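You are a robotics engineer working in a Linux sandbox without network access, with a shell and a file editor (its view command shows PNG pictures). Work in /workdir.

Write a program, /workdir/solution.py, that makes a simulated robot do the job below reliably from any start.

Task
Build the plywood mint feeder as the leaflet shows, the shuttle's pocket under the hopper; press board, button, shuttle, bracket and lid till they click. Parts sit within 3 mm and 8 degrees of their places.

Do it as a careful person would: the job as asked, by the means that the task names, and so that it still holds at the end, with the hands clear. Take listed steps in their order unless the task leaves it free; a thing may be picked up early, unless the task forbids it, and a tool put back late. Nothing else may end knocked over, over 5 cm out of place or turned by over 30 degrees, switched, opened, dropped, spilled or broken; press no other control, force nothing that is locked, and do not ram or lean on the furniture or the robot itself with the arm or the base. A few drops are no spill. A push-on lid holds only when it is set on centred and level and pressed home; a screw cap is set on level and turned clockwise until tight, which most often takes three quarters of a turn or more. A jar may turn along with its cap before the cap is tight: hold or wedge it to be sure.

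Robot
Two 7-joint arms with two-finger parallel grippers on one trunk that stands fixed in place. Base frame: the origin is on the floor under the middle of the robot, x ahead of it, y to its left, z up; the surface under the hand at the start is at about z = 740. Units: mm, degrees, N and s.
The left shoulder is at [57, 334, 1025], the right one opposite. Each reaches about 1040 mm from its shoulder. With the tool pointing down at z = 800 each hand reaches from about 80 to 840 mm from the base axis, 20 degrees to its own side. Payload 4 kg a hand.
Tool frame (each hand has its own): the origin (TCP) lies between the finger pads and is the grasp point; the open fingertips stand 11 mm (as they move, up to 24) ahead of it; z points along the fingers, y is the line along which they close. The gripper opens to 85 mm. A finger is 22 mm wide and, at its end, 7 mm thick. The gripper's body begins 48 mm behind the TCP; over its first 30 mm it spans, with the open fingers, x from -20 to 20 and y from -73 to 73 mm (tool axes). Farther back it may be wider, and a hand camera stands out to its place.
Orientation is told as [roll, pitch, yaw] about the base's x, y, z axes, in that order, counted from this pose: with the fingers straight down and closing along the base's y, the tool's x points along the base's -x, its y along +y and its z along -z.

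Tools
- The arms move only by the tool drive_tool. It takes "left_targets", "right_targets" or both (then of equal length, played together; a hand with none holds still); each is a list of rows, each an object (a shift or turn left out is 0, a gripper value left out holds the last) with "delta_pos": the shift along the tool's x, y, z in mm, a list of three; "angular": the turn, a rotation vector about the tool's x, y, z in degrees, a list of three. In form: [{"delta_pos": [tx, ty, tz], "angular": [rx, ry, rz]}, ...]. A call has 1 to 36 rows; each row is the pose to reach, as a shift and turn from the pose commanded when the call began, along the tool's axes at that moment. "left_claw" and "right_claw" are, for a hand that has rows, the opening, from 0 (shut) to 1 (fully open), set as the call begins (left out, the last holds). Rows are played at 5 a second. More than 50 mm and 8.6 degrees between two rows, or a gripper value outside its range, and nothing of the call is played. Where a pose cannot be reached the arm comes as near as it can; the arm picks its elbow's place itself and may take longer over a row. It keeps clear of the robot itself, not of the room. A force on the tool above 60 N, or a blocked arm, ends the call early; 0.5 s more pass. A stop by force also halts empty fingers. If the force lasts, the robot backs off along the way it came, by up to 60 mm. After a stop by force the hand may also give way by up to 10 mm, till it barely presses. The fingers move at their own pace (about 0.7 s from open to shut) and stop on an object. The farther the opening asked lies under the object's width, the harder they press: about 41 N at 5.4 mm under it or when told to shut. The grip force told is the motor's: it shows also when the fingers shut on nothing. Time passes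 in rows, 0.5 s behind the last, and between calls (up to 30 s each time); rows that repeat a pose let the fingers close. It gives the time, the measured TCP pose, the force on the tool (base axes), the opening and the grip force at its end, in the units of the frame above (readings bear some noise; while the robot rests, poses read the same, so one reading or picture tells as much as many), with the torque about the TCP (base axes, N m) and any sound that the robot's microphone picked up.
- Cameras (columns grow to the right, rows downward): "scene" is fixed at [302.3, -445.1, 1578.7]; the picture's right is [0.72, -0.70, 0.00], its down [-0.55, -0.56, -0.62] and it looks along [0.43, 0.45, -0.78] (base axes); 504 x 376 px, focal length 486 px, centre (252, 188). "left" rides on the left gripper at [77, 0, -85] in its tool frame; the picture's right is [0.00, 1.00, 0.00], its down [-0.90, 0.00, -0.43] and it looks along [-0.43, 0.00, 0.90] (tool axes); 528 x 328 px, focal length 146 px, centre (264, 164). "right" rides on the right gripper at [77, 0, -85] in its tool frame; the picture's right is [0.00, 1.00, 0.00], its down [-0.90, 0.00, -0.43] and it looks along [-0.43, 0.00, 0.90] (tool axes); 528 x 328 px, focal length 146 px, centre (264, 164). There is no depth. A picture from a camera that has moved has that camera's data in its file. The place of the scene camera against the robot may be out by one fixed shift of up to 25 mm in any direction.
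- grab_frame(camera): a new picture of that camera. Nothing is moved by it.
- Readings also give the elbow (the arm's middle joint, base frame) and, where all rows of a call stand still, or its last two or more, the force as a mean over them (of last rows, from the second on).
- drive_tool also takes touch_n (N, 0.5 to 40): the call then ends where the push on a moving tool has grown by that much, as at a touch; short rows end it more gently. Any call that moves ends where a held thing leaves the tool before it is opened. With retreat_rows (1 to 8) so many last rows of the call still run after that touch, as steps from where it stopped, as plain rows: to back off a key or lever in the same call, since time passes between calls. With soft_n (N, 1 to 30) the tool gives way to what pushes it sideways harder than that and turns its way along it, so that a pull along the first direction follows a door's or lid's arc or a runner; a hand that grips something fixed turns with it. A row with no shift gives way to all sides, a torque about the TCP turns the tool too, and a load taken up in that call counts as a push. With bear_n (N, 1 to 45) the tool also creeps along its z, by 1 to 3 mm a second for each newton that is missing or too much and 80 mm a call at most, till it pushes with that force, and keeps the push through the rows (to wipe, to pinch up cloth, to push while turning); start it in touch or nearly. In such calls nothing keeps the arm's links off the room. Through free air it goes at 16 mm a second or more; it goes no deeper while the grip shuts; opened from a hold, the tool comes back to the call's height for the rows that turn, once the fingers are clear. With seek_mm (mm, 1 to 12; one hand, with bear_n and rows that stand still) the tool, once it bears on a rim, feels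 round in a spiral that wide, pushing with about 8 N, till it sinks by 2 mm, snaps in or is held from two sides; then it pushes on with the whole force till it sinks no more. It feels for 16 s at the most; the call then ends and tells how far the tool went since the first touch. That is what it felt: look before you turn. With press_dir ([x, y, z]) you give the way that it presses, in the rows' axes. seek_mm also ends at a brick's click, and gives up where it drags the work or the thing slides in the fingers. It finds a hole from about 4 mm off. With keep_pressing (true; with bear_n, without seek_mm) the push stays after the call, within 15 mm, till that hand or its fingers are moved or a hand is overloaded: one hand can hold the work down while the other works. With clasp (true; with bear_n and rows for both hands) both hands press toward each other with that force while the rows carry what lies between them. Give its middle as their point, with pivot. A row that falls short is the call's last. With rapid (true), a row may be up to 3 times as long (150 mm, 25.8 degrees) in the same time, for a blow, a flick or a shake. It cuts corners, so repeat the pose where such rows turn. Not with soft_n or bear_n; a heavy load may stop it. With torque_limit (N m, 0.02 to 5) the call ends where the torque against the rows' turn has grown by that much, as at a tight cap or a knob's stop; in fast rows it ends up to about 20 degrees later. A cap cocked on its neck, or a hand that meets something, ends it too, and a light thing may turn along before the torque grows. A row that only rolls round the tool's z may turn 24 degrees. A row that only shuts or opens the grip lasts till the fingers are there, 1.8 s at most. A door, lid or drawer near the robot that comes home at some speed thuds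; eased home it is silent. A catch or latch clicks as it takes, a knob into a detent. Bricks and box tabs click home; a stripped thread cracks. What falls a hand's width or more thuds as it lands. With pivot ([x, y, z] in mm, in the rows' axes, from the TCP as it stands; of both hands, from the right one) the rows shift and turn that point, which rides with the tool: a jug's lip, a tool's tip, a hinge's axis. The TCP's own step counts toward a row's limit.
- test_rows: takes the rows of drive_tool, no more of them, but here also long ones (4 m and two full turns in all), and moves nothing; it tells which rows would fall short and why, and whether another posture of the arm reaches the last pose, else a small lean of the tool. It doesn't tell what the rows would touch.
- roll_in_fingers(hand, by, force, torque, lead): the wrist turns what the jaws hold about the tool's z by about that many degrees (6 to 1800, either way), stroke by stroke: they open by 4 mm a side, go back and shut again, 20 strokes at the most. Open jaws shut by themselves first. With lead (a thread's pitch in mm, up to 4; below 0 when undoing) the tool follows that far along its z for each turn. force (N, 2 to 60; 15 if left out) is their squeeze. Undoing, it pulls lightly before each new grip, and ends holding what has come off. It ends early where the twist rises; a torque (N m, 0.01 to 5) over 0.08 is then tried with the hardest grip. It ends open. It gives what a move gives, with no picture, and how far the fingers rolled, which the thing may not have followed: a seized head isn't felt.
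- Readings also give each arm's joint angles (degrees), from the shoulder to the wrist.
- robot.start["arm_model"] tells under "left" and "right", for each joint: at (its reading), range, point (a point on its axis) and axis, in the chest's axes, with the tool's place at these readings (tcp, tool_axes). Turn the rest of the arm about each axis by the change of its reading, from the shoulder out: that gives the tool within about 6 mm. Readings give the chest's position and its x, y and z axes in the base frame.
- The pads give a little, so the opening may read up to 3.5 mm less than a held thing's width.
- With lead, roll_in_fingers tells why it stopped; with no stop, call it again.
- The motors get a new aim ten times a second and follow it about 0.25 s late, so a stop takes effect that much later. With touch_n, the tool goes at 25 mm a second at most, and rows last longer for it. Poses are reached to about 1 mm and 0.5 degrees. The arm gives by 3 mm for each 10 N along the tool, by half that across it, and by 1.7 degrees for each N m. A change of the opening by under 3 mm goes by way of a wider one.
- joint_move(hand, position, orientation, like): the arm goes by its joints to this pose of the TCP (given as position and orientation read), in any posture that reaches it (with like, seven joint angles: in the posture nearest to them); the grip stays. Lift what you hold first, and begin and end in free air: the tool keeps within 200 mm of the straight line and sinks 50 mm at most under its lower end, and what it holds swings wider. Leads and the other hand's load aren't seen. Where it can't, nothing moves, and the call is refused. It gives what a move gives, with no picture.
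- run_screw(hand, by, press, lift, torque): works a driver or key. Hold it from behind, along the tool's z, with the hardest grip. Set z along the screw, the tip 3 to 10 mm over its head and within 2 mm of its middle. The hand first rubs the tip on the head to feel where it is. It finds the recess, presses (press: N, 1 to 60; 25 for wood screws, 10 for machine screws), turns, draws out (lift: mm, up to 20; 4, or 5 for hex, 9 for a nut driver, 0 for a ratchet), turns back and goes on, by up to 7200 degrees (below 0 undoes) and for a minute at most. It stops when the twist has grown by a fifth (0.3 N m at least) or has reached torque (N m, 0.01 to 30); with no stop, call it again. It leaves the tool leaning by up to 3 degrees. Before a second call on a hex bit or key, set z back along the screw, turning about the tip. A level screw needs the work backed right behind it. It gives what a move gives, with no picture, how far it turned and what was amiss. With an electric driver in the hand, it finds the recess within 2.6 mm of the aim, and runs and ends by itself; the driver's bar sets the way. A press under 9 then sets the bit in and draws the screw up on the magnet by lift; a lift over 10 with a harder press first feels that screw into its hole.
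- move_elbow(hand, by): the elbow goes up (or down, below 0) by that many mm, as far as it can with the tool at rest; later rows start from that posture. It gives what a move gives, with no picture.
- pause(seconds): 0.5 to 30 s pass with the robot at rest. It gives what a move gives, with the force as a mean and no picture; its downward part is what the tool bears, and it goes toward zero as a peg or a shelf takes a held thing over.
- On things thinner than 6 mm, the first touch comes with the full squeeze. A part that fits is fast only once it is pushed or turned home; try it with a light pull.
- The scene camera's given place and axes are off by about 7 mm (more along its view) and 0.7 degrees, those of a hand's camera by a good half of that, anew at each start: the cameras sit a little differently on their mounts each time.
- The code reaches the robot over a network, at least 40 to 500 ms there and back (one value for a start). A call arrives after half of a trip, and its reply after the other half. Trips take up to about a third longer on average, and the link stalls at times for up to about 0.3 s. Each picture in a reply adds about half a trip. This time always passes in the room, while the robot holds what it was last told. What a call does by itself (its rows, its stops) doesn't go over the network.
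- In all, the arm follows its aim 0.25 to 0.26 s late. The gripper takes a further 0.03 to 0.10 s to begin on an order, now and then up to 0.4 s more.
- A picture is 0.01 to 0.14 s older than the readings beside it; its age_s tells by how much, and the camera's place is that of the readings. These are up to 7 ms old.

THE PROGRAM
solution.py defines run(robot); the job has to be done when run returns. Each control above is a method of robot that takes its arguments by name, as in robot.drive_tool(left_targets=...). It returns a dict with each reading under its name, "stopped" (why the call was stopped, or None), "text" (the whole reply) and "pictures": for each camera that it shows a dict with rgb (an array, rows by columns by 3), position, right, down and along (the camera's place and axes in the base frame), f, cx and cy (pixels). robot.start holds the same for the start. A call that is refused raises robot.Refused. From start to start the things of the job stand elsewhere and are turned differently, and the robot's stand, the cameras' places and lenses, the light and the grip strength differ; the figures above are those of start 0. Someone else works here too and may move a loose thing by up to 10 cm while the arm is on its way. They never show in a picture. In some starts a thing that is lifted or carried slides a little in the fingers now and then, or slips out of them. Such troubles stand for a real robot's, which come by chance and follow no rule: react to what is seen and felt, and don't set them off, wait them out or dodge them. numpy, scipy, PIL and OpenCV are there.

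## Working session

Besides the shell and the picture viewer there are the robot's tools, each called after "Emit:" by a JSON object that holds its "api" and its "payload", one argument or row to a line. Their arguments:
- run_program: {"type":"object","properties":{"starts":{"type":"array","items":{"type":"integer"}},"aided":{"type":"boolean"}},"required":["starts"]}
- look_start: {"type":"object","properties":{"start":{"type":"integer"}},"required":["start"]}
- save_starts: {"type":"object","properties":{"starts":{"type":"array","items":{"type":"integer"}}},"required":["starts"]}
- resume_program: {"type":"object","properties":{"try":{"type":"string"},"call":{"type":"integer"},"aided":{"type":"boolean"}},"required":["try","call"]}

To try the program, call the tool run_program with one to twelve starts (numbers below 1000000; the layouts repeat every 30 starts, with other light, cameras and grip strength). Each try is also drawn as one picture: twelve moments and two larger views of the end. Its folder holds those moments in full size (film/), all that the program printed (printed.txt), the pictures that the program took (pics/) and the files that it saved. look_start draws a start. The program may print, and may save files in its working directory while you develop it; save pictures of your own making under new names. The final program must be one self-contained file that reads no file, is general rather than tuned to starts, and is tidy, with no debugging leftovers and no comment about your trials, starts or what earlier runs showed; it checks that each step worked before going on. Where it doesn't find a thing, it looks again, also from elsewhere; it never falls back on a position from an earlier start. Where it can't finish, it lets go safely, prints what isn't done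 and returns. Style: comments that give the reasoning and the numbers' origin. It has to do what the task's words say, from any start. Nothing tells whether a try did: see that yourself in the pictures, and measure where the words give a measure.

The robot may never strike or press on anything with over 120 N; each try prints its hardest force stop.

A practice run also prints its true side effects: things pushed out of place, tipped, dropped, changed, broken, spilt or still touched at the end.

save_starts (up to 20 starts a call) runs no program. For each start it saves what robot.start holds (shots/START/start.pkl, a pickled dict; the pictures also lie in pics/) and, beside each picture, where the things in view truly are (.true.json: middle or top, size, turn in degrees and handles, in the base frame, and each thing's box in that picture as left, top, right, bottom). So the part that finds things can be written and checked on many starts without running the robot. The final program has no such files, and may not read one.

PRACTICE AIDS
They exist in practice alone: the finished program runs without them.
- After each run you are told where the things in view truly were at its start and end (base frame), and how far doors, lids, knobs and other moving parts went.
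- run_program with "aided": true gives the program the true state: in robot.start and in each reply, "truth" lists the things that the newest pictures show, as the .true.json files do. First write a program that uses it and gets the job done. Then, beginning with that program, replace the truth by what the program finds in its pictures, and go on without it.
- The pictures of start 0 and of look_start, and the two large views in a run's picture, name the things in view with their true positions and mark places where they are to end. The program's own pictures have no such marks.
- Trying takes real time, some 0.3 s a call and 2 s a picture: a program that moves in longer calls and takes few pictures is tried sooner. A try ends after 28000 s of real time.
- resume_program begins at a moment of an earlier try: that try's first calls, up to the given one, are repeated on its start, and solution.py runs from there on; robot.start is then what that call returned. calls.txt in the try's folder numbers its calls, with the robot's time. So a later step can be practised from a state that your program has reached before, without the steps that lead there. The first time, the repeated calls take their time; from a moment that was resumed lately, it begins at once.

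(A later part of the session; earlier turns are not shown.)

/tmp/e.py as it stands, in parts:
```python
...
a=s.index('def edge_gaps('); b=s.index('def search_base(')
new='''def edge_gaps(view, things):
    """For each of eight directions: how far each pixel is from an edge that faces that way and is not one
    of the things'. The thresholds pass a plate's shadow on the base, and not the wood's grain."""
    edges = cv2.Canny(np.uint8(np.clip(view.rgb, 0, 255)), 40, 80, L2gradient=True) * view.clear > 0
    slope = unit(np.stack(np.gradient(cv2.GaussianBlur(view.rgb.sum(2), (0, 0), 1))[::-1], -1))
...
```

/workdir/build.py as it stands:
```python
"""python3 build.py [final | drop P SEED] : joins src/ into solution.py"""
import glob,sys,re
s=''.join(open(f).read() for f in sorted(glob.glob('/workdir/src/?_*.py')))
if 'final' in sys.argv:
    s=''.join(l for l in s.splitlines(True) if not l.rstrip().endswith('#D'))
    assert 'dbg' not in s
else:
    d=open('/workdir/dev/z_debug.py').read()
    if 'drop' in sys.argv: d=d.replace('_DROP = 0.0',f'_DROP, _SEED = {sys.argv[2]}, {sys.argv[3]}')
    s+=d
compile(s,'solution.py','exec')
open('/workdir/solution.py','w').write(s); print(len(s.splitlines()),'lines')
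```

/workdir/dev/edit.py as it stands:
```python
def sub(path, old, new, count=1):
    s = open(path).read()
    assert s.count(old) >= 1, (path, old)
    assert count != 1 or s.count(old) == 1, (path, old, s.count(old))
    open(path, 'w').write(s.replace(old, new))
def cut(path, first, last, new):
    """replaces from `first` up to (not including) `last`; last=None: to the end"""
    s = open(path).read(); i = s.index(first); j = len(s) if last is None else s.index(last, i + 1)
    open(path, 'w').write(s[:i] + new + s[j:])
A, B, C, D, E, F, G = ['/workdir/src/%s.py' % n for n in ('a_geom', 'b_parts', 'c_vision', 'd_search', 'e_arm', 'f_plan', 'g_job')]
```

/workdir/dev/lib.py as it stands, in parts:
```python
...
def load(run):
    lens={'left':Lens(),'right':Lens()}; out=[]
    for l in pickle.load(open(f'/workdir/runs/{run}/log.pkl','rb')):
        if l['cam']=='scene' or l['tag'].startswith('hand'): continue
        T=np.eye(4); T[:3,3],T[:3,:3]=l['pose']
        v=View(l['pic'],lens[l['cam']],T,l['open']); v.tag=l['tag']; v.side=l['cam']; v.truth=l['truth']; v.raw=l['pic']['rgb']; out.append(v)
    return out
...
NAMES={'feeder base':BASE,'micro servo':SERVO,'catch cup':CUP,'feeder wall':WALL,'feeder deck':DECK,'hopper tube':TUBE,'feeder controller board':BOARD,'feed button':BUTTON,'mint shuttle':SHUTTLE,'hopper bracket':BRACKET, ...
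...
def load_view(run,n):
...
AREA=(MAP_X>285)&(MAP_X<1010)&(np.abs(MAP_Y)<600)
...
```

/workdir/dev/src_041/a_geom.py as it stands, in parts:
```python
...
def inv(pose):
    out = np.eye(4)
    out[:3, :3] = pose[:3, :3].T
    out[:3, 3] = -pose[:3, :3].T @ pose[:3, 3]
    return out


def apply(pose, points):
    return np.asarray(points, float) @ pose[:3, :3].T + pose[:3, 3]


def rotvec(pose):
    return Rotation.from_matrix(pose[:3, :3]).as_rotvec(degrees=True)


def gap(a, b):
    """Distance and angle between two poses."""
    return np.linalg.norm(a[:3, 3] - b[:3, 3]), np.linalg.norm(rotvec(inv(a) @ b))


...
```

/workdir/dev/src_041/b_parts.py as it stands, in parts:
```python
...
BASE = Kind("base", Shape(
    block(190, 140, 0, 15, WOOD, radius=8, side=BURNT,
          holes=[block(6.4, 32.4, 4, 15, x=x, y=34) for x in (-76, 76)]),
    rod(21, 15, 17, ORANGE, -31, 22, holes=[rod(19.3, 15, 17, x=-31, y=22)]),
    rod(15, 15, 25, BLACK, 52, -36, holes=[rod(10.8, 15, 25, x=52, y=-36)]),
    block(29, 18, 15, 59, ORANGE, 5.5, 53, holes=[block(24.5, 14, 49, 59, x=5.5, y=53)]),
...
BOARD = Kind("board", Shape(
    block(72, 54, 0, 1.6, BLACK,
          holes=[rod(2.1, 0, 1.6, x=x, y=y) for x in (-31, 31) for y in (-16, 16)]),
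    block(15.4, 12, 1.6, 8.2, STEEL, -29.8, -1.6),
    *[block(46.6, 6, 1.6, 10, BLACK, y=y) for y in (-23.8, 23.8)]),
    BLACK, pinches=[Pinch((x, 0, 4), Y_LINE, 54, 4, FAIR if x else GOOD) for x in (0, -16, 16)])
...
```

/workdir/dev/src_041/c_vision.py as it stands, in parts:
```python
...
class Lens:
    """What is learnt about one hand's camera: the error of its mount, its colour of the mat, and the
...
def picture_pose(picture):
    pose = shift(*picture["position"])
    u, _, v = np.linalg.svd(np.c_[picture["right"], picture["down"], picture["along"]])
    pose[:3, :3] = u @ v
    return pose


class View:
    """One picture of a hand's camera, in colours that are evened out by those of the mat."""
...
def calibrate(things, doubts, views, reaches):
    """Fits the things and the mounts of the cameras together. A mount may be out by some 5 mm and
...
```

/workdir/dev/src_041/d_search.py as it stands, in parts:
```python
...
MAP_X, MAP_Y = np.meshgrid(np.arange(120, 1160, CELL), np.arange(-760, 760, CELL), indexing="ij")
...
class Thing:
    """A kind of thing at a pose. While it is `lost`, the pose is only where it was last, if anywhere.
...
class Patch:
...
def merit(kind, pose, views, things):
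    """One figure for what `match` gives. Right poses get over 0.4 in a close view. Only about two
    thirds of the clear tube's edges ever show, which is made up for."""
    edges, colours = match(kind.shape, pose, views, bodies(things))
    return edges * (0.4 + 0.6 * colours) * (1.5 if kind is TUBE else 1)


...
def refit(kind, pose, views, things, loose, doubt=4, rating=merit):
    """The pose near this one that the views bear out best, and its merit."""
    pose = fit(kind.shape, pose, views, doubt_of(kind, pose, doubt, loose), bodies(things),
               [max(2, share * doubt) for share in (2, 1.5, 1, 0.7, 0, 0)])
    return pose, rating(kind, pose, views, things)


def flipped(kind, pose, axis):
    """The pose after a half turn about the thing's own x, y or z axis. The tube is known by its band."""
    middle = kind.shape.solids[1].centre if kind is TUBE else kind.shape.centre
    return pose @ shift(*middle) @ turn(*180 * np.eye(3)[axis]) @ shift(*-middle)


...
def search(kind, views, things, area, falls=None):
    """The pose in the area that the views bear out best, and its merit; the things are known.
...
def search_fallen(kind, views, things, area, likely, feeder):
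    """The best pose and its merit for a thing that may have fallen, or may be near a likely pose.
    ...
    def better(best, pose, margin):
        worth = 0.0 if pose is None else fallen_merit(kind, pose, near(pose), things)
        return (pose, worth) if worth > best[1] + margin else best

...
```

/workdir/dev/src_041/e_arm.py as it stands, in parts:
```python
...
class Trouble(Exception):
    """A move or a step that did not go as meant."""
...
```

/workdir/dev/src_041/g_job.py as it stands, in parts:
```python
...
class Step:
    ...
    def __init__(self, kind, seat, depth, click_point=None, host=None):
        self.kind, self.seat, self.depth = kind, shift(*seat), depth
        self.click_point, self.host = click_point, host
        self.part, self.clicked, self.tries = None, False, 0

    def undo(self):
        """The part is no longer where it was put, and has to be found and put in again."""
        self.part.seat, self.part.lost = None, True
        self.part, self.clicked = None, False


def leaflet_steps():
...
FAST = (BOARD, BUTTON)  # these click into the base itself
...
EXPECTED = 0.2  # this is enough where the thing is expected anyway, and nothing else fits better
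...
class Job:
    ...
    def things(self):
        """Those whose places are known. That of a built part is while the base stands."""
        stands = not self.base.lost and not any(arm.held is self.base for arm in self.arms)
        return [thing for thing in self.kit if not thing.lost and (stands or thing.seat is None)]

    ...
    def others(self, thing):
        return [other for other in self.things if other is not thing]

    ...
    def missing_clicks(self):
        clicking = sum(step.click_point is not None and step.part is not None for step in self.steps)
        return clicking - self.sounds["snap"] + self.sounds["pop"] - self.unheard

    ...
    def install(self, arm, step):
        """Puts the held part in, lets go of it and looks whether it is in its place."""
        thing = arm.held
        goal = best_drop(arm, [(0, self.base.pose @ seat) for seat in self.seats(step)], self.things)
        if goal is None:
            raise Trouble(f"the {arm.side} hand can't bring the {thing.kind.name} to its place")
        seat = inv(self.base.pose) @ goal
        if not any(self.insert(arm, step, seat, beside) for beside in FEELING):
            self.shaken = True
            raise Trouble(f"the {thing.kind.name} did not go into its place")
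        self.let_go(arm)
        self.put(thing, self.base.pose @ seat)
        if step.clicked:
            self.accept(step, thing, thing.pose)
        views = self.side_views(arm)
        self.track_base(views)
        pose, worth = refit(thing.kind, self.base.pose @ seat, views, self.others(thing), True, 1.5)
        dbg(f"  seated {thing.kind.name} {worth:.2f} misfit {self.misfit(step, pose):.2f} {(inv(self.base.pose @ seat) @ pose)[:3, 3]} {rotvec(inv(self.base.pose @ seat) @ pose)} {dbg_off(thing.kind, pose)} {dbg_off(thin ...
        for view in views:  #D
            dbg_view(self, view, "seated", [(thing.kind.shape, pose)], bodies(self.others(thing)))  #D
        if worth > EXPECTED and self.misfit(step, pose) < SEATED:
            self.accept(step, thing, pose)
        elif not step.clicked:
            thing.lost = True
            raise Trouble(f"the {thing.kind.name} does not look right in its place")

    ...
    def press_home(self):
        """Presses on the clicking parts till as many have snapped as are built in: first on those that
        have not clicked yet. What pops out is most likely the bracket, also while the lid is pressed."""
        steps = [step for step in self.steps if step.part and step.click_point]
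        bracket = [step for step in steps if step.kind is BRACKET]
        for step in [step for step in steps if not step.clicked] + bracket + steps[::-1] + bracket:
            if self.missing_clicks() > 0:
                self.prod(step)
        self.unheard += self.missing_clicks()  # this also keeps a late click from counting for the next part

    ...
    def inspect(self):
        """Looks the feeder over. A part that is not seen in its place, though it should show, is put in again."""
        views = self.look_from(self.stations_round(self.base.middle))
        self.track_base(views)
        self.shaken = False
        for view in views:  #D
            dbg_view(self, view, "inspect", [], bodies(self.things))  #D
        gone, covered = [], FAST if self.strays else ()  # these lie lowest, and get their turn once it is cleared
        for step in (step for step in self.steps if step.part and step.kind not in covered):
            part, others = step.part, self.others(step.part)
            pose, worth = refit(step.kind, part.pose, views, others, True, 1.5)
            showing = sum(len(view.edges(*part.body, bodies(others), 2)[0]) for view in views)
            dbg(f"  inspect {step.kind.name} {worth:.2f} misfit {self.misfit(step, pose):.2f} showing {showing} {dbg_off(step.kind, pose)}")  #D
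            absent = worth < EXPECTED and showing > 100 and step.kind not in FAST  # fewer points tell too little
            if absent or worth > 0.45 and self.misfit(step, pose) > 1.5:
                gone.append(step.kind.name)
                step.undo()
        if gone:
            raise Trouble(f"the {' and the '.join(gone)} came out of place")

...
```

View /tmp/a.png

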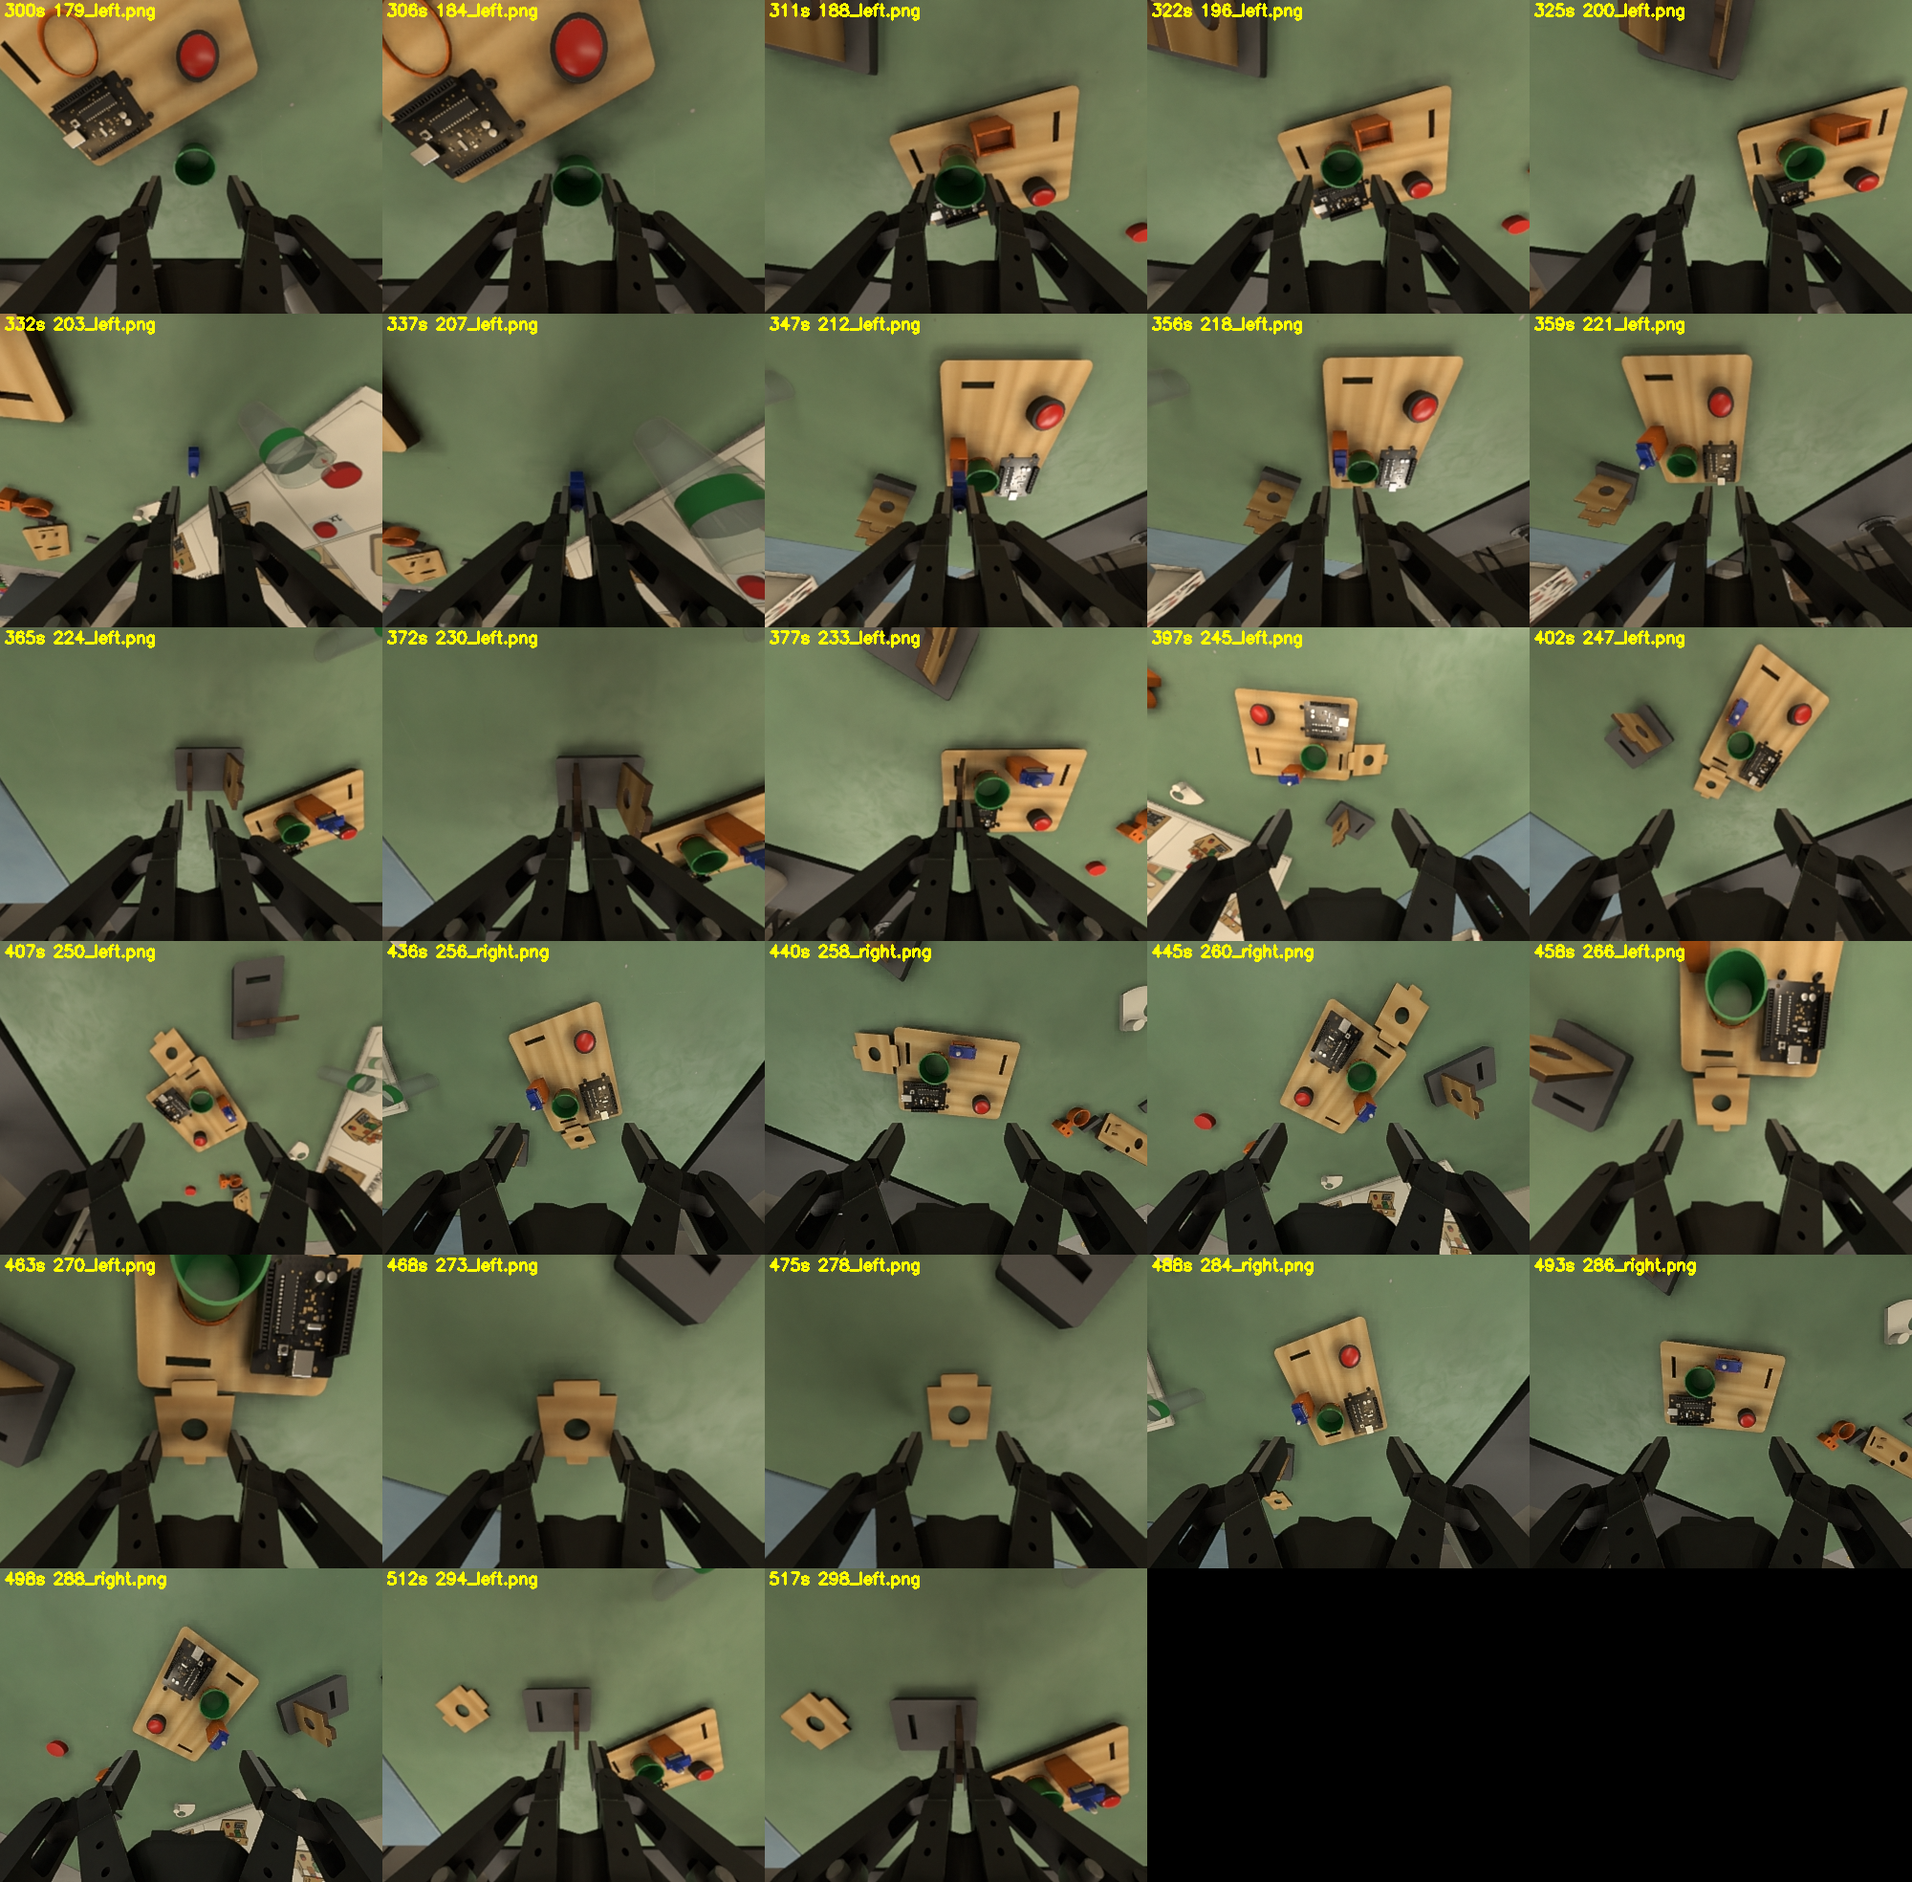

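```bash
cd /workdir && python3 - <<'EOF'
import glob,cv2,numpy as np,re
calls=[l.split() for l in open('runs/042_start811/calls.txt') if l[0].isdigit()]
fs=sorted(glob.glob('runs/042_start811/pics/*.png'))
fs=[f for f in fs if '000_' not in f]
grabs=[float(c[1]) for c in calls if c[3]=='grab_frame']
sel=[(f,t) for f,t in zip(fs,grabs) if 135<t<301]
tiles=[]
for f,t in sel[:20]:
    im=cv2.resize(cv2.imread(f)[:,64:464],(400,328)); cv2.putText(im,f'{t:.0f}s {f.split("/")[-1]}',(4,16),0,0.55,(0,255,255),2); tiles.append(im)
while len(tiles)%4: tiles.append(tiles[0]*0)
cv2.imwrite('/tmp/a.png',np.vstack([np.hstack(tiles[i:i+4]) for i in range(0,len(tiles),4)]))
print(' '.join(c[0]+':'+c[1]+c[3][0] for c in calls if 135<float(c[1])<301))
EOF
```

```text
60:137.7d 61:138.7d 62:143.6d 63:144.8d 64:144.9g 65:147.2d 66:148.4d 67:150.1d 68:150.2g 69:151.8d 70:155.0d 71:155.1g 72:157.4d 73:161.1d 74:162.1d 75:163.7d 76:163.8g 77:165.8d 78:169.4d 79:170.4d 80:172.0d 81:172.1g 82:174.1d 83:175.1d 84:176.1d 85:177.1d 86:180.6d 87:181.9d 88:183.5d 89:183.6g 90:185.6d 91:186.6d 92:187.6d 93:188.6d 94:189.6d 95:190.6d 96:194.2d 97:196.4d 98:198.2d 99:199.6d 100:200.9d 101:201.1g 102:202.2d 103:204.4d 104:204.5g 105:208.1d 106:212.7d 107:213.8d 108:218.8d 109:221.6d 110:223.2d 111:224.2d 112:226.8d 113:229.4d 114:232.0d 115:233.2d 116:235.7d 117:237.3d 118:238.9d 119:241.5d 120:244.1d 121:246.7d 122:247.9d 123:251.1d 124:255.1d 125:255.2g 126:256.9d 127:257.9d 128:259.3d 129:260.5d 130:260.6g 131:262.1d 132:265.5d 133:265.6g 134:267.3d 135:268.3d 136:269.3d 137:270.3d 138:273.9d 139:275.3d 140:276.5d 141:276.6g 142:277.8d 143:280.0d 144:280.1g 145:286.3d 146:290.9d 147:292.9d 148:298.3d 149:299.9d 150:300.0g
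```

View /tmp/a.png

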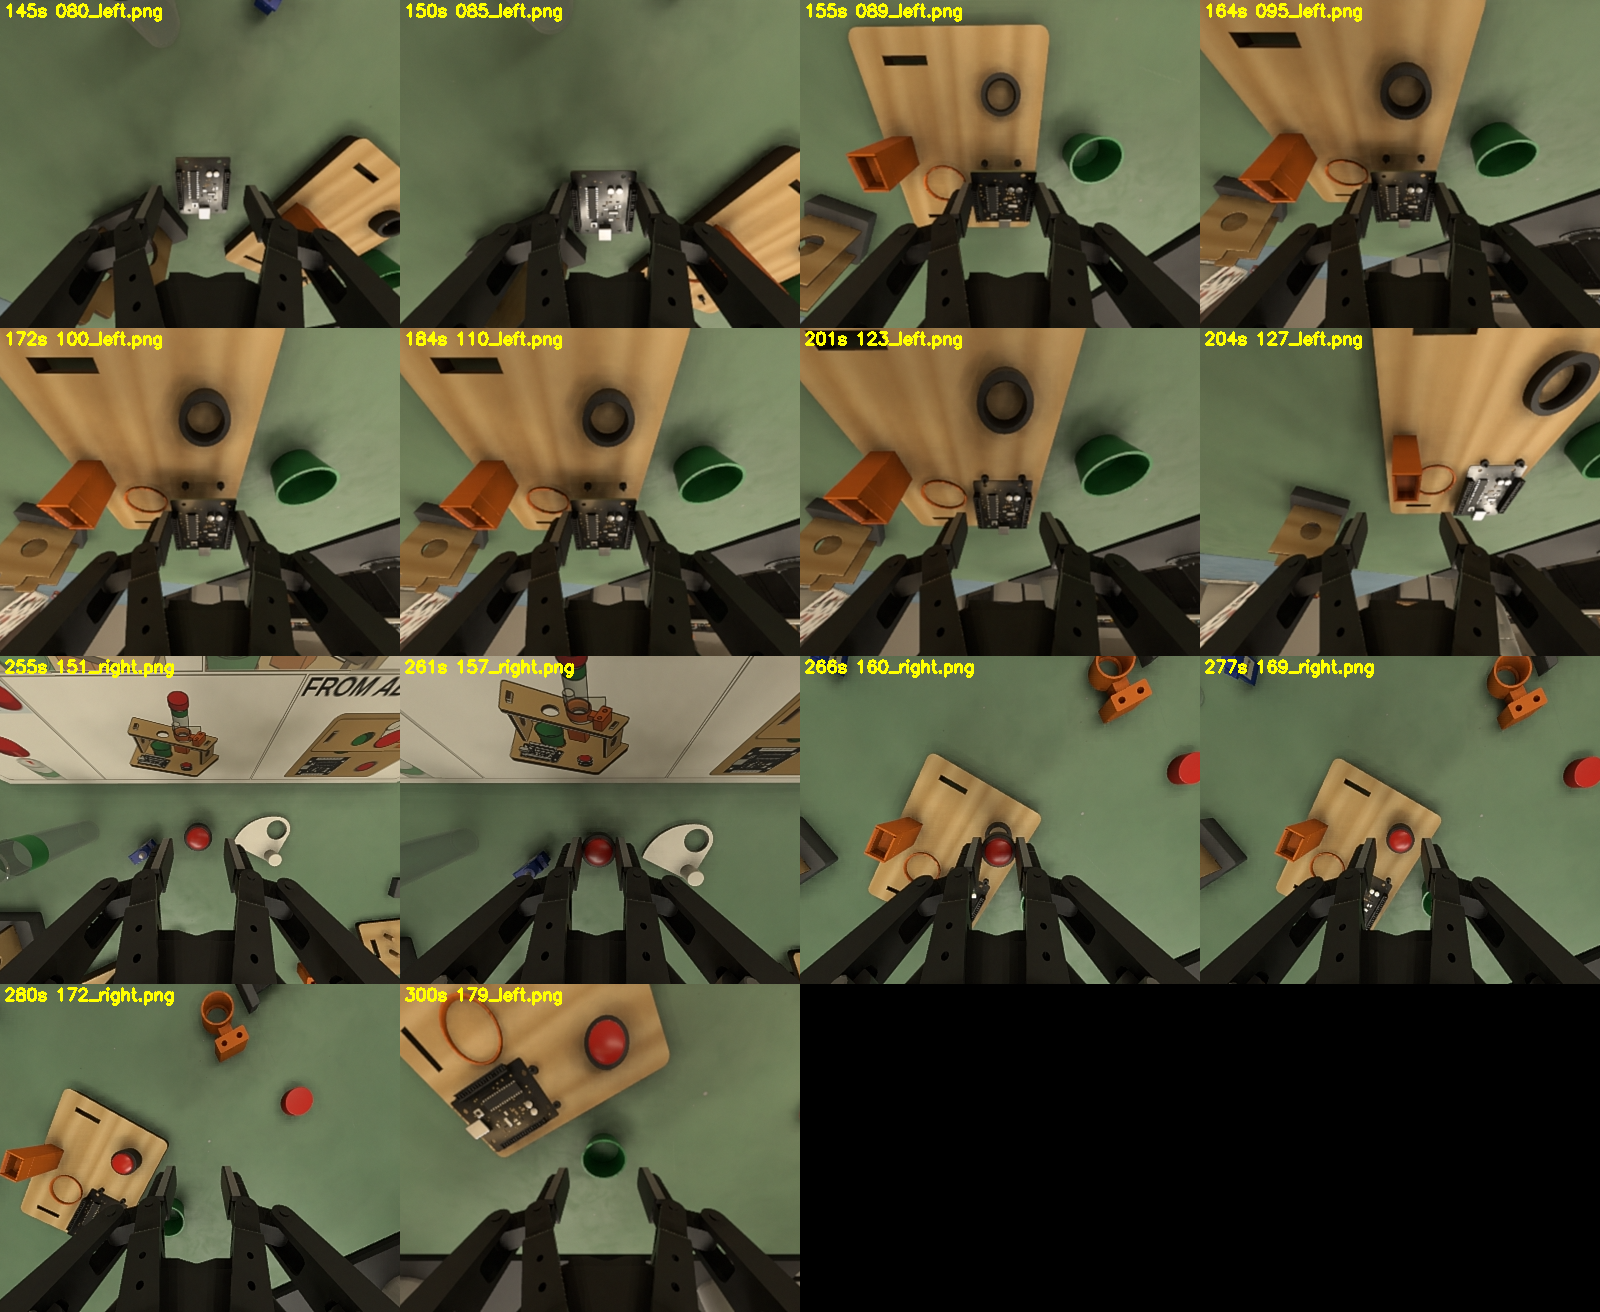

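```bash
cd /workdir && cat > /tmp/e.py <<'EOF'
exec(open('/workdir/dev/edit.py').read())
sub(G,"        self.part, self.clicked, self.tries = None, False, 0\n",
      "        self.part, self.clicked, self.tries, self.doubts = None, False, 0, 0\n")
sub(G,'''        have not clicked yet. What pops out is most likely the bracket, also while the lid is pressed."""
''','''        have not clicked yet. What pops out is most likely the bracket, also while the lid is pressed.

        If the newest part won't click, it may lie beside its pegs, further off than the look after
        setting it down reaches. So it is searched for, and put in anew unless it is in its place.
        """
''')
sub(G,'''        self.unheard += self.missing_clicks()  # this''','''        newest = [step for step in self.steps if step.part][-1:]
        for step in newest:
            if self.missing_clicks() > 0 and step.click_point and not step.clicked and step.doubts < 2:
                step.doubts += 1
                step.undo()
                raise Trouble(f"the {step.kind.name} did not click")
        self.unheard += self.missing_clicks()  # this''')
sub(G,"absent = worth < EXPECTED and showing > 100 and step.kind not in FAST  # fewer","absent = worth < EXPECTED and showing > 100  # fewer")
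EOF
python3 /tmp/e.py && cat > /tmp/i.py <<'EOF'
exec(open('/workdir/dev/lib.py').read())
mount=np.eye(4); mount[:3,:3]=np.c_[[0,1,0],[-.9,0,-.43],[-.43,0,.9]]; mount[:3,3]=77,0,-85
def lv(name,lens,opening=85):
    f='/workdir/runs/042_start811/pics/'+name; j=json.load(open(f+'.json')); j['rgb']=cv2.imread(f+'.png')[:,:,::-1]
    return View(j,lens,picture_pose(j)@inv(mount),opening)
lens=Lens(); lens.area=AREA
first=sorted(glob.glob('/workdir/runs/042_start811/pics/*_right.png'))[1].split('/')[-1][:-4]; lv(first,lens)
last=[f.split('/')[-1][:-4] for f in sorted(glob.glob('/workdir/runs/042_start811/pics/*.png'),key=lambda f:int(f.split('/')[-1].split('_')[0]))[-3:]]
for names in (['256_right','258_right','260_right'],['284_right','286_right','288_right'],last):
    views=[lv(n,lens) for n in names]
    pose,w=search(BASE,views,[],AREA); base=Thing(BASE,pose); calibrate([base],[(4,4,0,0,0,2)],views,(6,5,4,3,2,2))
    steps=leaflet_steps(); things=[base]+[Thing(s.kind,base.pose@s.seat) for s in steps[1:4]]
    print(names,'base',merit(BASE,base.pose,views,things[1:]))
    seat=base.pose@steps[0].seat
    for d in (1.5,5):
        p,w=refit(BOARD,seat,views,things,True,d); print('  refit',d,round(w,2),(inv(seat)@p)[:3,3],rotvec(inv(seat)@p))
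    p,w=search_fallen(BOARD,views,things,AREA&(np.hypot(MAP_X-seat[0,3],MAP_Y-seat[1,3])<200),[seat],base.middle); print('  search',round(w,2),(inv(seat)@p)[:3,3],rotvec(inv(seat)@p),flush=True)
EOF
OMP_NUM_THREADS=1 timeout 200 python3 /tmp/i.py
```

```text
['256_right', '258_right', '260_right'] base 0.6994123189317887
  refit 1.5 0.42 [-1.9   2.19 -0.85] [0.45 7.06 0.14]
  refit 5 0.73 [-8.39  2.27  0.72] [ 0.52  8.48 -0.01]
  search 0.7 [-8.38  2.27  0.67] [ 0.51  8.48 -0.  ]
['284_right', '286_right', '288_right'] base 0.7453518307628051
  refit 1.5 0.43 [-1.88  2.29 -0.43] [0.49 7.19 0.11]
  refit 5 0.74 [-8.36  2.33  0.84] [0.46 8.44 0.  ]
  search 0.74 [-8.37  2.33  0.82] [ 0.5   8.48 -0.  ]
['872_right', '874_right', '876_right'] base 0.4899455110587802
  refit 1.5 0.07 [-1.46 -2.97 -2.03] [ 4.01 -4.42  1.06]
  refit 5 0.04 [-1.95 -7.83 -5.39] [-16.45  -4.24   0.66]
  search 0.17 [217.47  21.71 -19.  ] [  0.    -0.   108.29]
```

```bash
cd /workdir && cat > /tmp/e.py <<'EOF'
exec(open('/workdir/dev/edit.py').read())
sub(D,'''def flipped(kind, pose, axis):''','''def seat_fit(kind, pose, views, things):
    """The pose and merit of a part that should be in its seat. One that lies some 8 mm beside it also
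    fits the seat after a fashion, so a fit that reaches further counts where it is clearly better."""
    near, far = (refit(kind, pose, views, things, True, doubt) for doubt in (1.5, 5))
    return far if far[1] > near[1] + 0.2 else near


def flipped(kind, pose, axis):''')
sub(G,"refit(thing.kind, self.base.pose @ seat, views, self.others(thing), True, 1.5)","seat_fit(thing.kind, self.base.pose @ seat, views, self.others(thing))")
sub(G,"refit(step.kind, part.pose, views, others, True, 1.5)","seat_fit(step.kind, part.pose, views, others)")
sub(G,'''        If the newest part won't click, it may lie beside its pegs, further off than the look after
        setting it down reaches. So it is searched for, and put in anew unless it is in its place.
''','''        If the newest part won't click, it may not be on its pegs. So it is searched for, and put in
        anew unless it turns out to be in its place.
''')
sub(G,'''        newest = [step for step in self.steps if step.part][-1:]
        for step in newest:
''','''        for step in [step for step in self.steps if step.part][-1:]:
''')
EOF
python3 /tmp/e.py && cat > /tmp/j.py <<'EOF'
exec(open('/workdir/dev/lib.py').read())
import random
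tag=sys.argv[1]; groups=[]
for run in sorted(os.path.basename(d) for d in glob.glob('/workdir/runs/0[23]*')):
    ns=sorted(int(f.split('/v')[-1][:3]) for f in glob.glob(f'/workdir/runs/{run}/v*_{tag}.pkl'))
    for k,g in itertools.groupby(enumerate(ns),lambda p:p[1]-p[0]):
        g=[n for _,n in g]
        if len(g)==(2 if tag=='seated' else 3): groups.append((run,g))
random.seed(1); random.shuffle(groups); t0=time.time(); n=0; worst=collections.defaultdict(float); cnt=collections.Counter()
for run,g in groups:
    if time.time()-t0>75: break
    try: views=[load_view(run,k) for k in g]
    except Exception: continue
    things=views[-1].things
    if tag=='seated':
        P=views[-1].poses[0]; P=P[1] if isinstance(P,(tuple,list)) else P
        parts=[min((t for t in things if t.kind.pinches and t.kind is not BASE),key=lambda t:gap(t.pose,P)[0])]
    else: parts=[t for t in things if t.seat is not None]
    for t in parts:
        o=[x for x in things if x is not t]; near,far=(refit(t.kind,t.pose,views,o,True,d) for d in (1.5,5)); n+=1; cnt[t.kind.name]+=1
        d=far[1]-near[1]; worst[t.kind.name]=max(worst[t.kind.name],round(float(d),2))
        if d>0.15:
            tr=[x for x in views[-1].truth or [] if NAMES.get(x['name']) is t.kind]; c=apply(far[0],t.kind.shape.centre)
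            print(run,g,t.kind.name,'near %.2f far %.2f'%(near[1],far[1]),'far from seat',np.round(gap(far[0],t.pose),1),'far from truth',[round(float(np.linalg.norm(c-x['centre'])),1) for x in tr])
print(tag,n,dict(cnt),dict(worst))
EOF
export OMP_NUM_THREADS=1; timeout 150 python3 /tmp/j.py seated > /tmp/o1 2>&1 & timeout 150 python3 /tmp/j.py inspect > /tmp/o2 2>&1; wait; cat /tmp/o1 /tmp/o2; python3 build.py
```

```text
024_start19 [204, 205] deck near 0.15 far 0.39 far from seat [ 8.9 18.9] far from truth [4.4]
025_start45 [66, 67] tube near 0.23 far 0.43 far from seat [2.4 4.8] far from truth [1.2]
seated 423 {'cup': 46, 'board': 45, 'wall': 79, 'tube': 43, 'servo': 38, 'lid': 35, 'button': 40, 'deck': 40, 'bracket': 28, 'shuttle': 29} {'cup': 0.02, 'board': 0.01, 'wall': 0.05, 'tube': 0.19, 'servo': 0.01, 'lid': 0.01, 'button': 0.01, 'deck': 0.24, 'bracket': 0.0, 'shuttle': 0.0}
024_start19 [83, 84, 85] wall near 0.35 far 0.76 far from seat [ 9.5 13.8] far from truth [190.1, 1.1]
inspect 337 {'deck': 25, 'wall': 66, 'board': 50, 'cup': 39, 'tube': 19, 'shuttle': 23, 'bracket': 20, 'button': 42, 'lid': 16, 'servo': 37} {'deck': 0.01, 'wall': 0.41, 'board': 0.04, 'cup': 0.08, 'tube': 0.01, 'shuttle': 0.01, 'bracket': 0.05, 'button': 0.02, 'lid': 0.01, 'servo': 0.14}
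2628 lines
```

Emit:
{"api": "run_program", "payload": {
  "starts": [811],
  "aided": true
}}

```text
start 811: the program ran to its end; ended at 872 s after 435 calls; force stops 0; side effects: none; picture: runs/043_start811/film.png
truly, at the start (base frame, mm): feeder base middle [569.0, -86.0, 769.0], turned -84.0 degrees; micro servo middle [726.0, -34.0, 757.0], turned 125.0 degrees; catch cup middle [397.0, -78.0, 755.0], turned 73.0 degrees; feeder wall middle [600.0, 195.0, 783.0], turned -90.0 degrees; feeder wall middle [600.0, 140.0, 783.0], turned -90.0 degrees; feeder deck middle [605.0, -398.0, 758.0], turned 97.0 degrees; hopper tube middle [747.0, 37.0, 782.0], turned 40.0 degrees; feeder controller board middle [613.0, 74.0, 745.0], turned -28.0 degrees; feed button middle [744.0, -96.0, 751.0], turned -95.0 degrees; mint shuttle middle [737.0, -174.0, 749.0], turned 37.0 degrees; hopper bracket middle [563.0, -258.0, 748.0], turned 175.0 degrees; hopper lid middle [442.0, -298.0, 746.0], turned 83.0 degrees
truly, at the end (base frame, mm): feeder base middle [501.0, -21.0, 769.0], turned -60.0 degrees; catch cup middle [505.0, 16.0, 770.0], turned 88.0 degrees; feeder wall middle [492.0, 62.0, 783.0], turned -60.0 degrees; feeder wall middle [569.0, -70.0, 783.0], turned -60.0 degrees; feeder deck middle [531.0, -4.0, 820.0], turned -60.0 degrees; hopper tube middle [539.0, -26.0, 870.0], turned 26.0 degrees; feeder controller board middle [451.0, -6.0, 764.0], turned -60.0 degrees; feed button middle [496.0, -84.0, 768.0], turned 91.0 degrees; mint shuttle middle [553.0, -15.0, 829.0], turned -59.0 degrees; hopper bracket middle [545.0, -37.0, 829.0], turned -60.0 degrees; hopper lid middle [539.0, -26.0, 910.0], turned 112.0 degrees
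Trying again: the part left the fingers.
Trying again: the part left the fingers.
The feeder is built.
```

```bash
cd /workdir && cp dev/final_041.py solution.py; d=$(ls -d runs/*_start811 | tail -1); echo $d; grep -n -A48 "confirm board" $d/log.txt | cut -c1-230 | head -75; grep -E "TROUBLE|FINAL" $d/log.txt | cut -c1-120
```

```text
runs/043_start811
22:(v4)[137/64] confirm board [0.52, 0.42] moved [0.6 0.1] False <T [ 1.1 -0.2  0. ] y-0 t0/0>
23-(v5)[140/66] take board left tilt 0/0 pinch 1.5 w 54 cost 2.3 off [ 0.  -1.2  0.1]
24-[142/68]   grip taken board o 54.0 f 33.8 0.37 | 0.50 [ 0.7 -0.4  0.1] [ 0.3  0.4 -0.6] <T [ 1.2 -1.2  0.1] y1 t0/0>
25-(v6)[146/71]   grip hover board o 54.0 f 33.2 0.27 | *0.41 [ 0.  -0.   3.4] [0. 0. 0.] | 0.51 [ 0.2 -0.   0.6] [0. 5. 0.] <T [ 0.8 -1.6  1.7] y0 t3/0>
26-(v7)[146/71]   base 0.78 shift [-0.4  0.1] turn 0.06 <T [ 0.5  0.1 -0.5] y-0 t0/0>
27-[148/72]   settled: [-0.2  0.4  7. ] [-0.  -0.1 -0.2] F [ 0.3  0.6 -0.2] o 54.0 
28-[152/73]   5 N: [-0.4  0.7 -0.4] [ 0.1  0.4 -0.2] F [-0.3  2.4  4.9] o 54.0 
29-[154/74]   10 N: [-0.5  0.6 -2.8] [ 0.   0.4 -0.1] F [-3.   1.6 10.2] o 54.0 {'heard': 'snap'} 
30-[160/80]   base 0.78 shift [ 0.1 -0. ] turn 0.00 <T [ 0.4  0.1 -0.5] y-0 t0/0>
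31-[160/80]   seated board 0.58 misfit 0.19 [-0.3 -0.1 -0.5] [-1.3 -0.5  0.4] <T [0.2 0.5 0.5] y-1 t0/1> <T [0.  0.8 0. ] y-0 t0/0>
32-(v8)(v9)[176/86] confirm button [0.75] moved [0.5 0. ] False <T [ 0.1  0.4 -0.5] y0 t0/0>
33-(v10)[180/89] take button right tilt 15/15 pinch 0.0 w 31 cost 2.1 off [-0.3  0.2  1.4]
34-[182/91]   grip taken button o 30.8 f 33.9 0.36 | 0.37 [-0.9 -0.9  0.6] [0.3 7.1 0.4] <T [ 0.1 -0.8 -0.7] y0 t0/0>
35-(v11)[186/93]     miss right [77.1 -5.6 -4.3] 18.9 {}
36-[186/93]     reply right {} F [0.7 0.1 0. ] {'stopped': 'stopped in row 10 (right hand): the held thing left the tool; the commanded pose is now the measured one', 'stopped in row 10 (right hand)': 'the held thing left the tool
37-[186/93] TROUBLE the part left the fingers
38-[205/102] find again button 0.87 (array([632.2, -70.5, 764.5]), -175, 178) <T [ 0.1  0.5 -2. ] y0 t180/178>
39-(v12)(v13)(v14)[233/109]   base 0.85 shift [ 0.2 -0.1] turn -0.03 <T [ 0.2  0.2 -0.5] y-0 t0/0>
40-(v15)(v16)(v17)[233/109]   inspect board 0.76 misfit 0.06 showing 598 <T [-0.3  1.  -0.1] y-0 t0/0>
41-[277/115] confirm button [0.84, 0.71] moved [0.4 0.5] False <T [ 0.4  0.4 -0.6] y0 t180/178>
42-(v18)[282/118] take button left tilt 135/43 pinch 0.0 w 31 cost 2.0 off [-0.2  0.4  0.5]
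43-[283/120]   grip taken button o 30.1 f 33.5 0.18 | 0.56 [ 1.4 -0.6  0.1] [0.  0.5 0.4] <T [ 2.1 -1.1  1.1] y0 t180/178>
44-(v19)[290/124]   grip hover button o 30.1 f 33.9 0.76 | 0.77 [-0.   0.   0.1] [ 0. -0. -0.] | 0.83 [-1.   0.   1.2] [-0.  -1.1 -0. ] <T [ 1.1 -0.6  0.3] y0 t91/90>
45-(v20)[295/126] set down button lean 90 off [ 0.6 -0.6  0.9] force [-0.1 -0.3  3.7]
46-[327/139] find again button 0.65 (array([ 621.4, -149.4,  756.4]), -180, 91) <T [ 0.1  0.8 -0.3] y0 t90/91>
47-(v21)(v22)(v23)[345/141] confirm button [0.58, 0.48] moved [0.3 1.7] False <T [0.1 0.5 0.7] y0 t90/92>
48-(v24)[349/143] take button right tilt 30/62 pinch 0.0 w 31 cost 4.3 off [-0.3 -0.1  0.8]
49-[351/145]   grip taken button o 30.7 f 33.5 0.34 | 0.43 [ 0.2 -0.9 -0.2] [-0.3 -1.4  1.1] <T [ 0.6 -0.9 -0.1] y0 t90/92>
50-(v25)[356/148]   grip hover button o 30.7 f 33.1 0.48 | 0.49 [ 0.   0.  -0.1] [-0. -0.  0.] | 0.51 [-0.2  0.  -0.6] [-0.  -2.2 -0. ] <T [ 0.5 -0.5  0.1] y0 t2/0>
51-(v26)[361/150] set down button lean 0 off [ 0.5 -1.1  0.6] force [-0.3  1.   4.5]
52-[364/153] confirm button [0.68, 0.58] moved [1.5 0. ] False <T [ 0.2  1.5 -0.5] y0 t0/0>
53-(v27)[374/156] confirm button [0.81, 0.71] moved [1.5 0. ] False <T [-0.2 -0.  -0.5] y0 t0/0>
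54-(v28)[377/158] take button right tilt 0/0 pinch 0.0 w 31 cost 1.6 off [-0.4 -0.8  0.5]
55-[378/160]   grip taken button o 30.8 f 33.9 0.44 | 0.54 [ 0.5 -0.   0. ] [-1.7  3.3  0.1] <T [ 1.3 -1.  -0.5] y0 t0/0>
56-(v29)[382/163]   grip hover button o 30.8 f 34.1 0.45 | 0.46 [ 0.   0.  -0.4] [ 0. -0.  0.] | 0.46 [ 0.   0.  -0.4] [ 0. -0.  0.] <T [ 0.6 -0.4 -0.3] y0 t0/0>
57-(v30)[382/163]   base 0.80 shift [-0.   0.5] turn 0.05 <T [ 0.2 -0.2 -0.5] y-0 t0/0>
58-[384/165]   settled: [ 0.1 -0.2 13.8] [0.2 0.  0. ] F [-0.1 -1.   0.2] o 30.8 
59-[388/166]   5 N: [-0.5 -0.1  0.2] [0.1 0.1 0. ] F [-2.6 -1.   6.3] o 30.8 {'heard': 'snap'} 
60-[394/172]   base 0.79 shift [ 0.9 -0.5] turn 0.31 <T [ 0.3  0.2 -0.5] y0 t0/0>
61-[394/172]   seated button 0.72 misfit 0.48 [-0.3 -0.5  1.5] [-2.4  1.5  0.4] <T [-0.1  0.4  0. ] y0 t0/3> <T [-0.1  0.3  1.5] y0 t0/0>
62-(v31)(v32)[410/177] confirm cup [0.76] moved [0.5 0. ] False <T [ 0.9 -0.2 -0. ] y0 t0/0>
63-(v33)[416/181] take cup left tilt 0/0 pinch 0.0 w 45 cost 0.8 off [-1.  -0.2 -0.3]
64-[417/183]   grip taken cup o 44.4 f 10.3 0.43 | 0.70 [ 0.8 -0.7 -0. ] [ 0.2  0.1 -0. ] <T [ 1.7 -1.4  0. ] y0 t0/0>
65-(v34)[421/186]   grip hover cup o 44.4 f 10.6 0.47 | 0.47 [ 0.   0.  -0.3] [ 0. -0.  0.] | 0.47 [ 0.   0.  -0.3] [ 0. -0.  0.] <T [ 1.6 -0.6 -0.2] y0 t0/0>
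66-(v35)[421/186]   base 0.67 shift [-0.2 -0.3] turn -0.06 <T [ 0.5  0.6 -0.5] y0 t0/0>
67-[424/188]   settled: [ 0.1 -0.1  5.3] [ 0.1  0.1 -0. ] F [-0.7 -0.4  0. ] o 44.4 
68-[428/189]   5 N: [ 0.1 -0.6 -0.2] [-0.1  0.  -0. ] F [-0.9  0.5  4.5] o 44.4 
69-[434/195]   base 0.69 shift [ 0.1 -0. ] turn 0.00 <T [ 0.5  0.6 -0.5] y0 t0/0>
70-[434/195]   seated cup 0.48 misfit 0.27 [-0.2 -1.   0.3] [-0.9  0.3  1.1] <T [ 0.2  0.5 -0.3] y0 t0/1> <T [ 0.3 -0.2  0. ] y0 t0/0>
[186/93] TROUBLE the part left the fingers
[610/289] TROUBLE the part left the fingers
[871/432] FINAL base <T [-0.2  0.8 -0.5] y-0 t0/0>
[871/432] FINAL board True <T [-0.3  0.7  0. ] y-0 t0/0>
[871/432] FINAL button True <T [-1.   0.   1.5] y0 t0/0>
[871/432] FINAL cup True <T [0.3 0.4 0. ] y0 t0/0>
[871/432] FINAL servo True <T [0.4 0.1 1. ] y-0 t0/0>
[871/432] FINAL wall True <T [-0.9  0.5  0. ] y-0 t0/0>
[871/432] FINAL wall True <T [-0.1  0.1  0. ] y-0 t0/0>
[871/432] FINAL deck True <T [-0.3  0.7  0. ] y-0 t0/0>
[871/432] FINAL shuttle True <T [0.6 0.9 0.6] y1 t0/0>
[871/432] FINAL bracket True <T [ 0.1  0.1 -0.5] y-0 t0/0>
[871/432] FINAL tube True <T [0.7 0.5 0. ] y0 t0/0>
[871/432] FINAL lid True <T [0.7 0.5 0.6] y0 t0/0>
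```

```bash
cd /workdir && python3 dev/lint.py && cp solution.py dev/final_044.py && rm -rf dev/src_044 && cp -r src dev/src_044 && md5sum solution.py && grep -c -E "dbg|#D|pickle|open\(" solution.py; python3 -c "import solution" && diff dev/final_041.py solution.py; ls runs/043_start811/v009*
```

```text
2495 lines
once run 2484
attr never read set()
methods never used []
no docstring: []
longest 118
0bbe58aab724314c24772758337f0600  solution.py
0
952a953,959
> def seat_fit(kind, pose, views, things):
>     """The pose and merit of a part that should be in its seat. One that lies some 8 mm beside it also
>     fits the seat after a fashion, so a fit that reaches further counts where it is clearly better."""
>     near, far = (refit(kind, pose, views, things, True, doubt) for doubt in (1.5, 5))
>     return far if far[1] > near[1] + 0.2 else near
> 
> 
1796c1803
<         self.part, self.clicked, self.tries = None, False, 0
---
>         self.part, self.clicked, self.tries, self.doubts = None, False, 0, 0
2269c2276
<         pose, worth = refit(thing.kind, self.base.pose @ seat, views, self.others(thing), True, 1.5)
---
>         pose, worth = seat_fit(thing.kind, self.base.pose @ seat, views, self.others(thing))
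2318c2325,2329
<         have not clicked yet. What pops out is most likely the bracket, also while the lid is pressed."""
---
>         have not clicked yet. What pops out is most likely the bracket, also while the lid is pressed.
> 
>         If the newest part won't click, it may not be on its pegs. So it is searched for, and put in
>         anew unless it turns out to be in its place.
>         """
2323a2335,2339
>         for step in [step for step in self.steps if step.part][-1:]:
>             if self.missing_clicks() > 0 and step.click_point and not step.clicked and step.doubts < 2:
>                 step.doubts += 1
>                 step.undo()
>                 raise Trouble(f"the {step.kind.name} did not click")
2374c2390
<             pose, worth = refit(step.kind, part.pose, views, others, True, 1.5)
---
>             pose, worth = seat_fit(step.kind, part.pose, views, others)
2376c2392
<             absent = worth < EXPECTED and showing > 100 and step.kind not in FAST  # fewer points tell too little
---
>             absent = worth < EXPECTED and showing > 100  # fewer points tell too little
runs/043_start811/v009_seated.jpg
runs/043_start811/v009_seated.pkl
```

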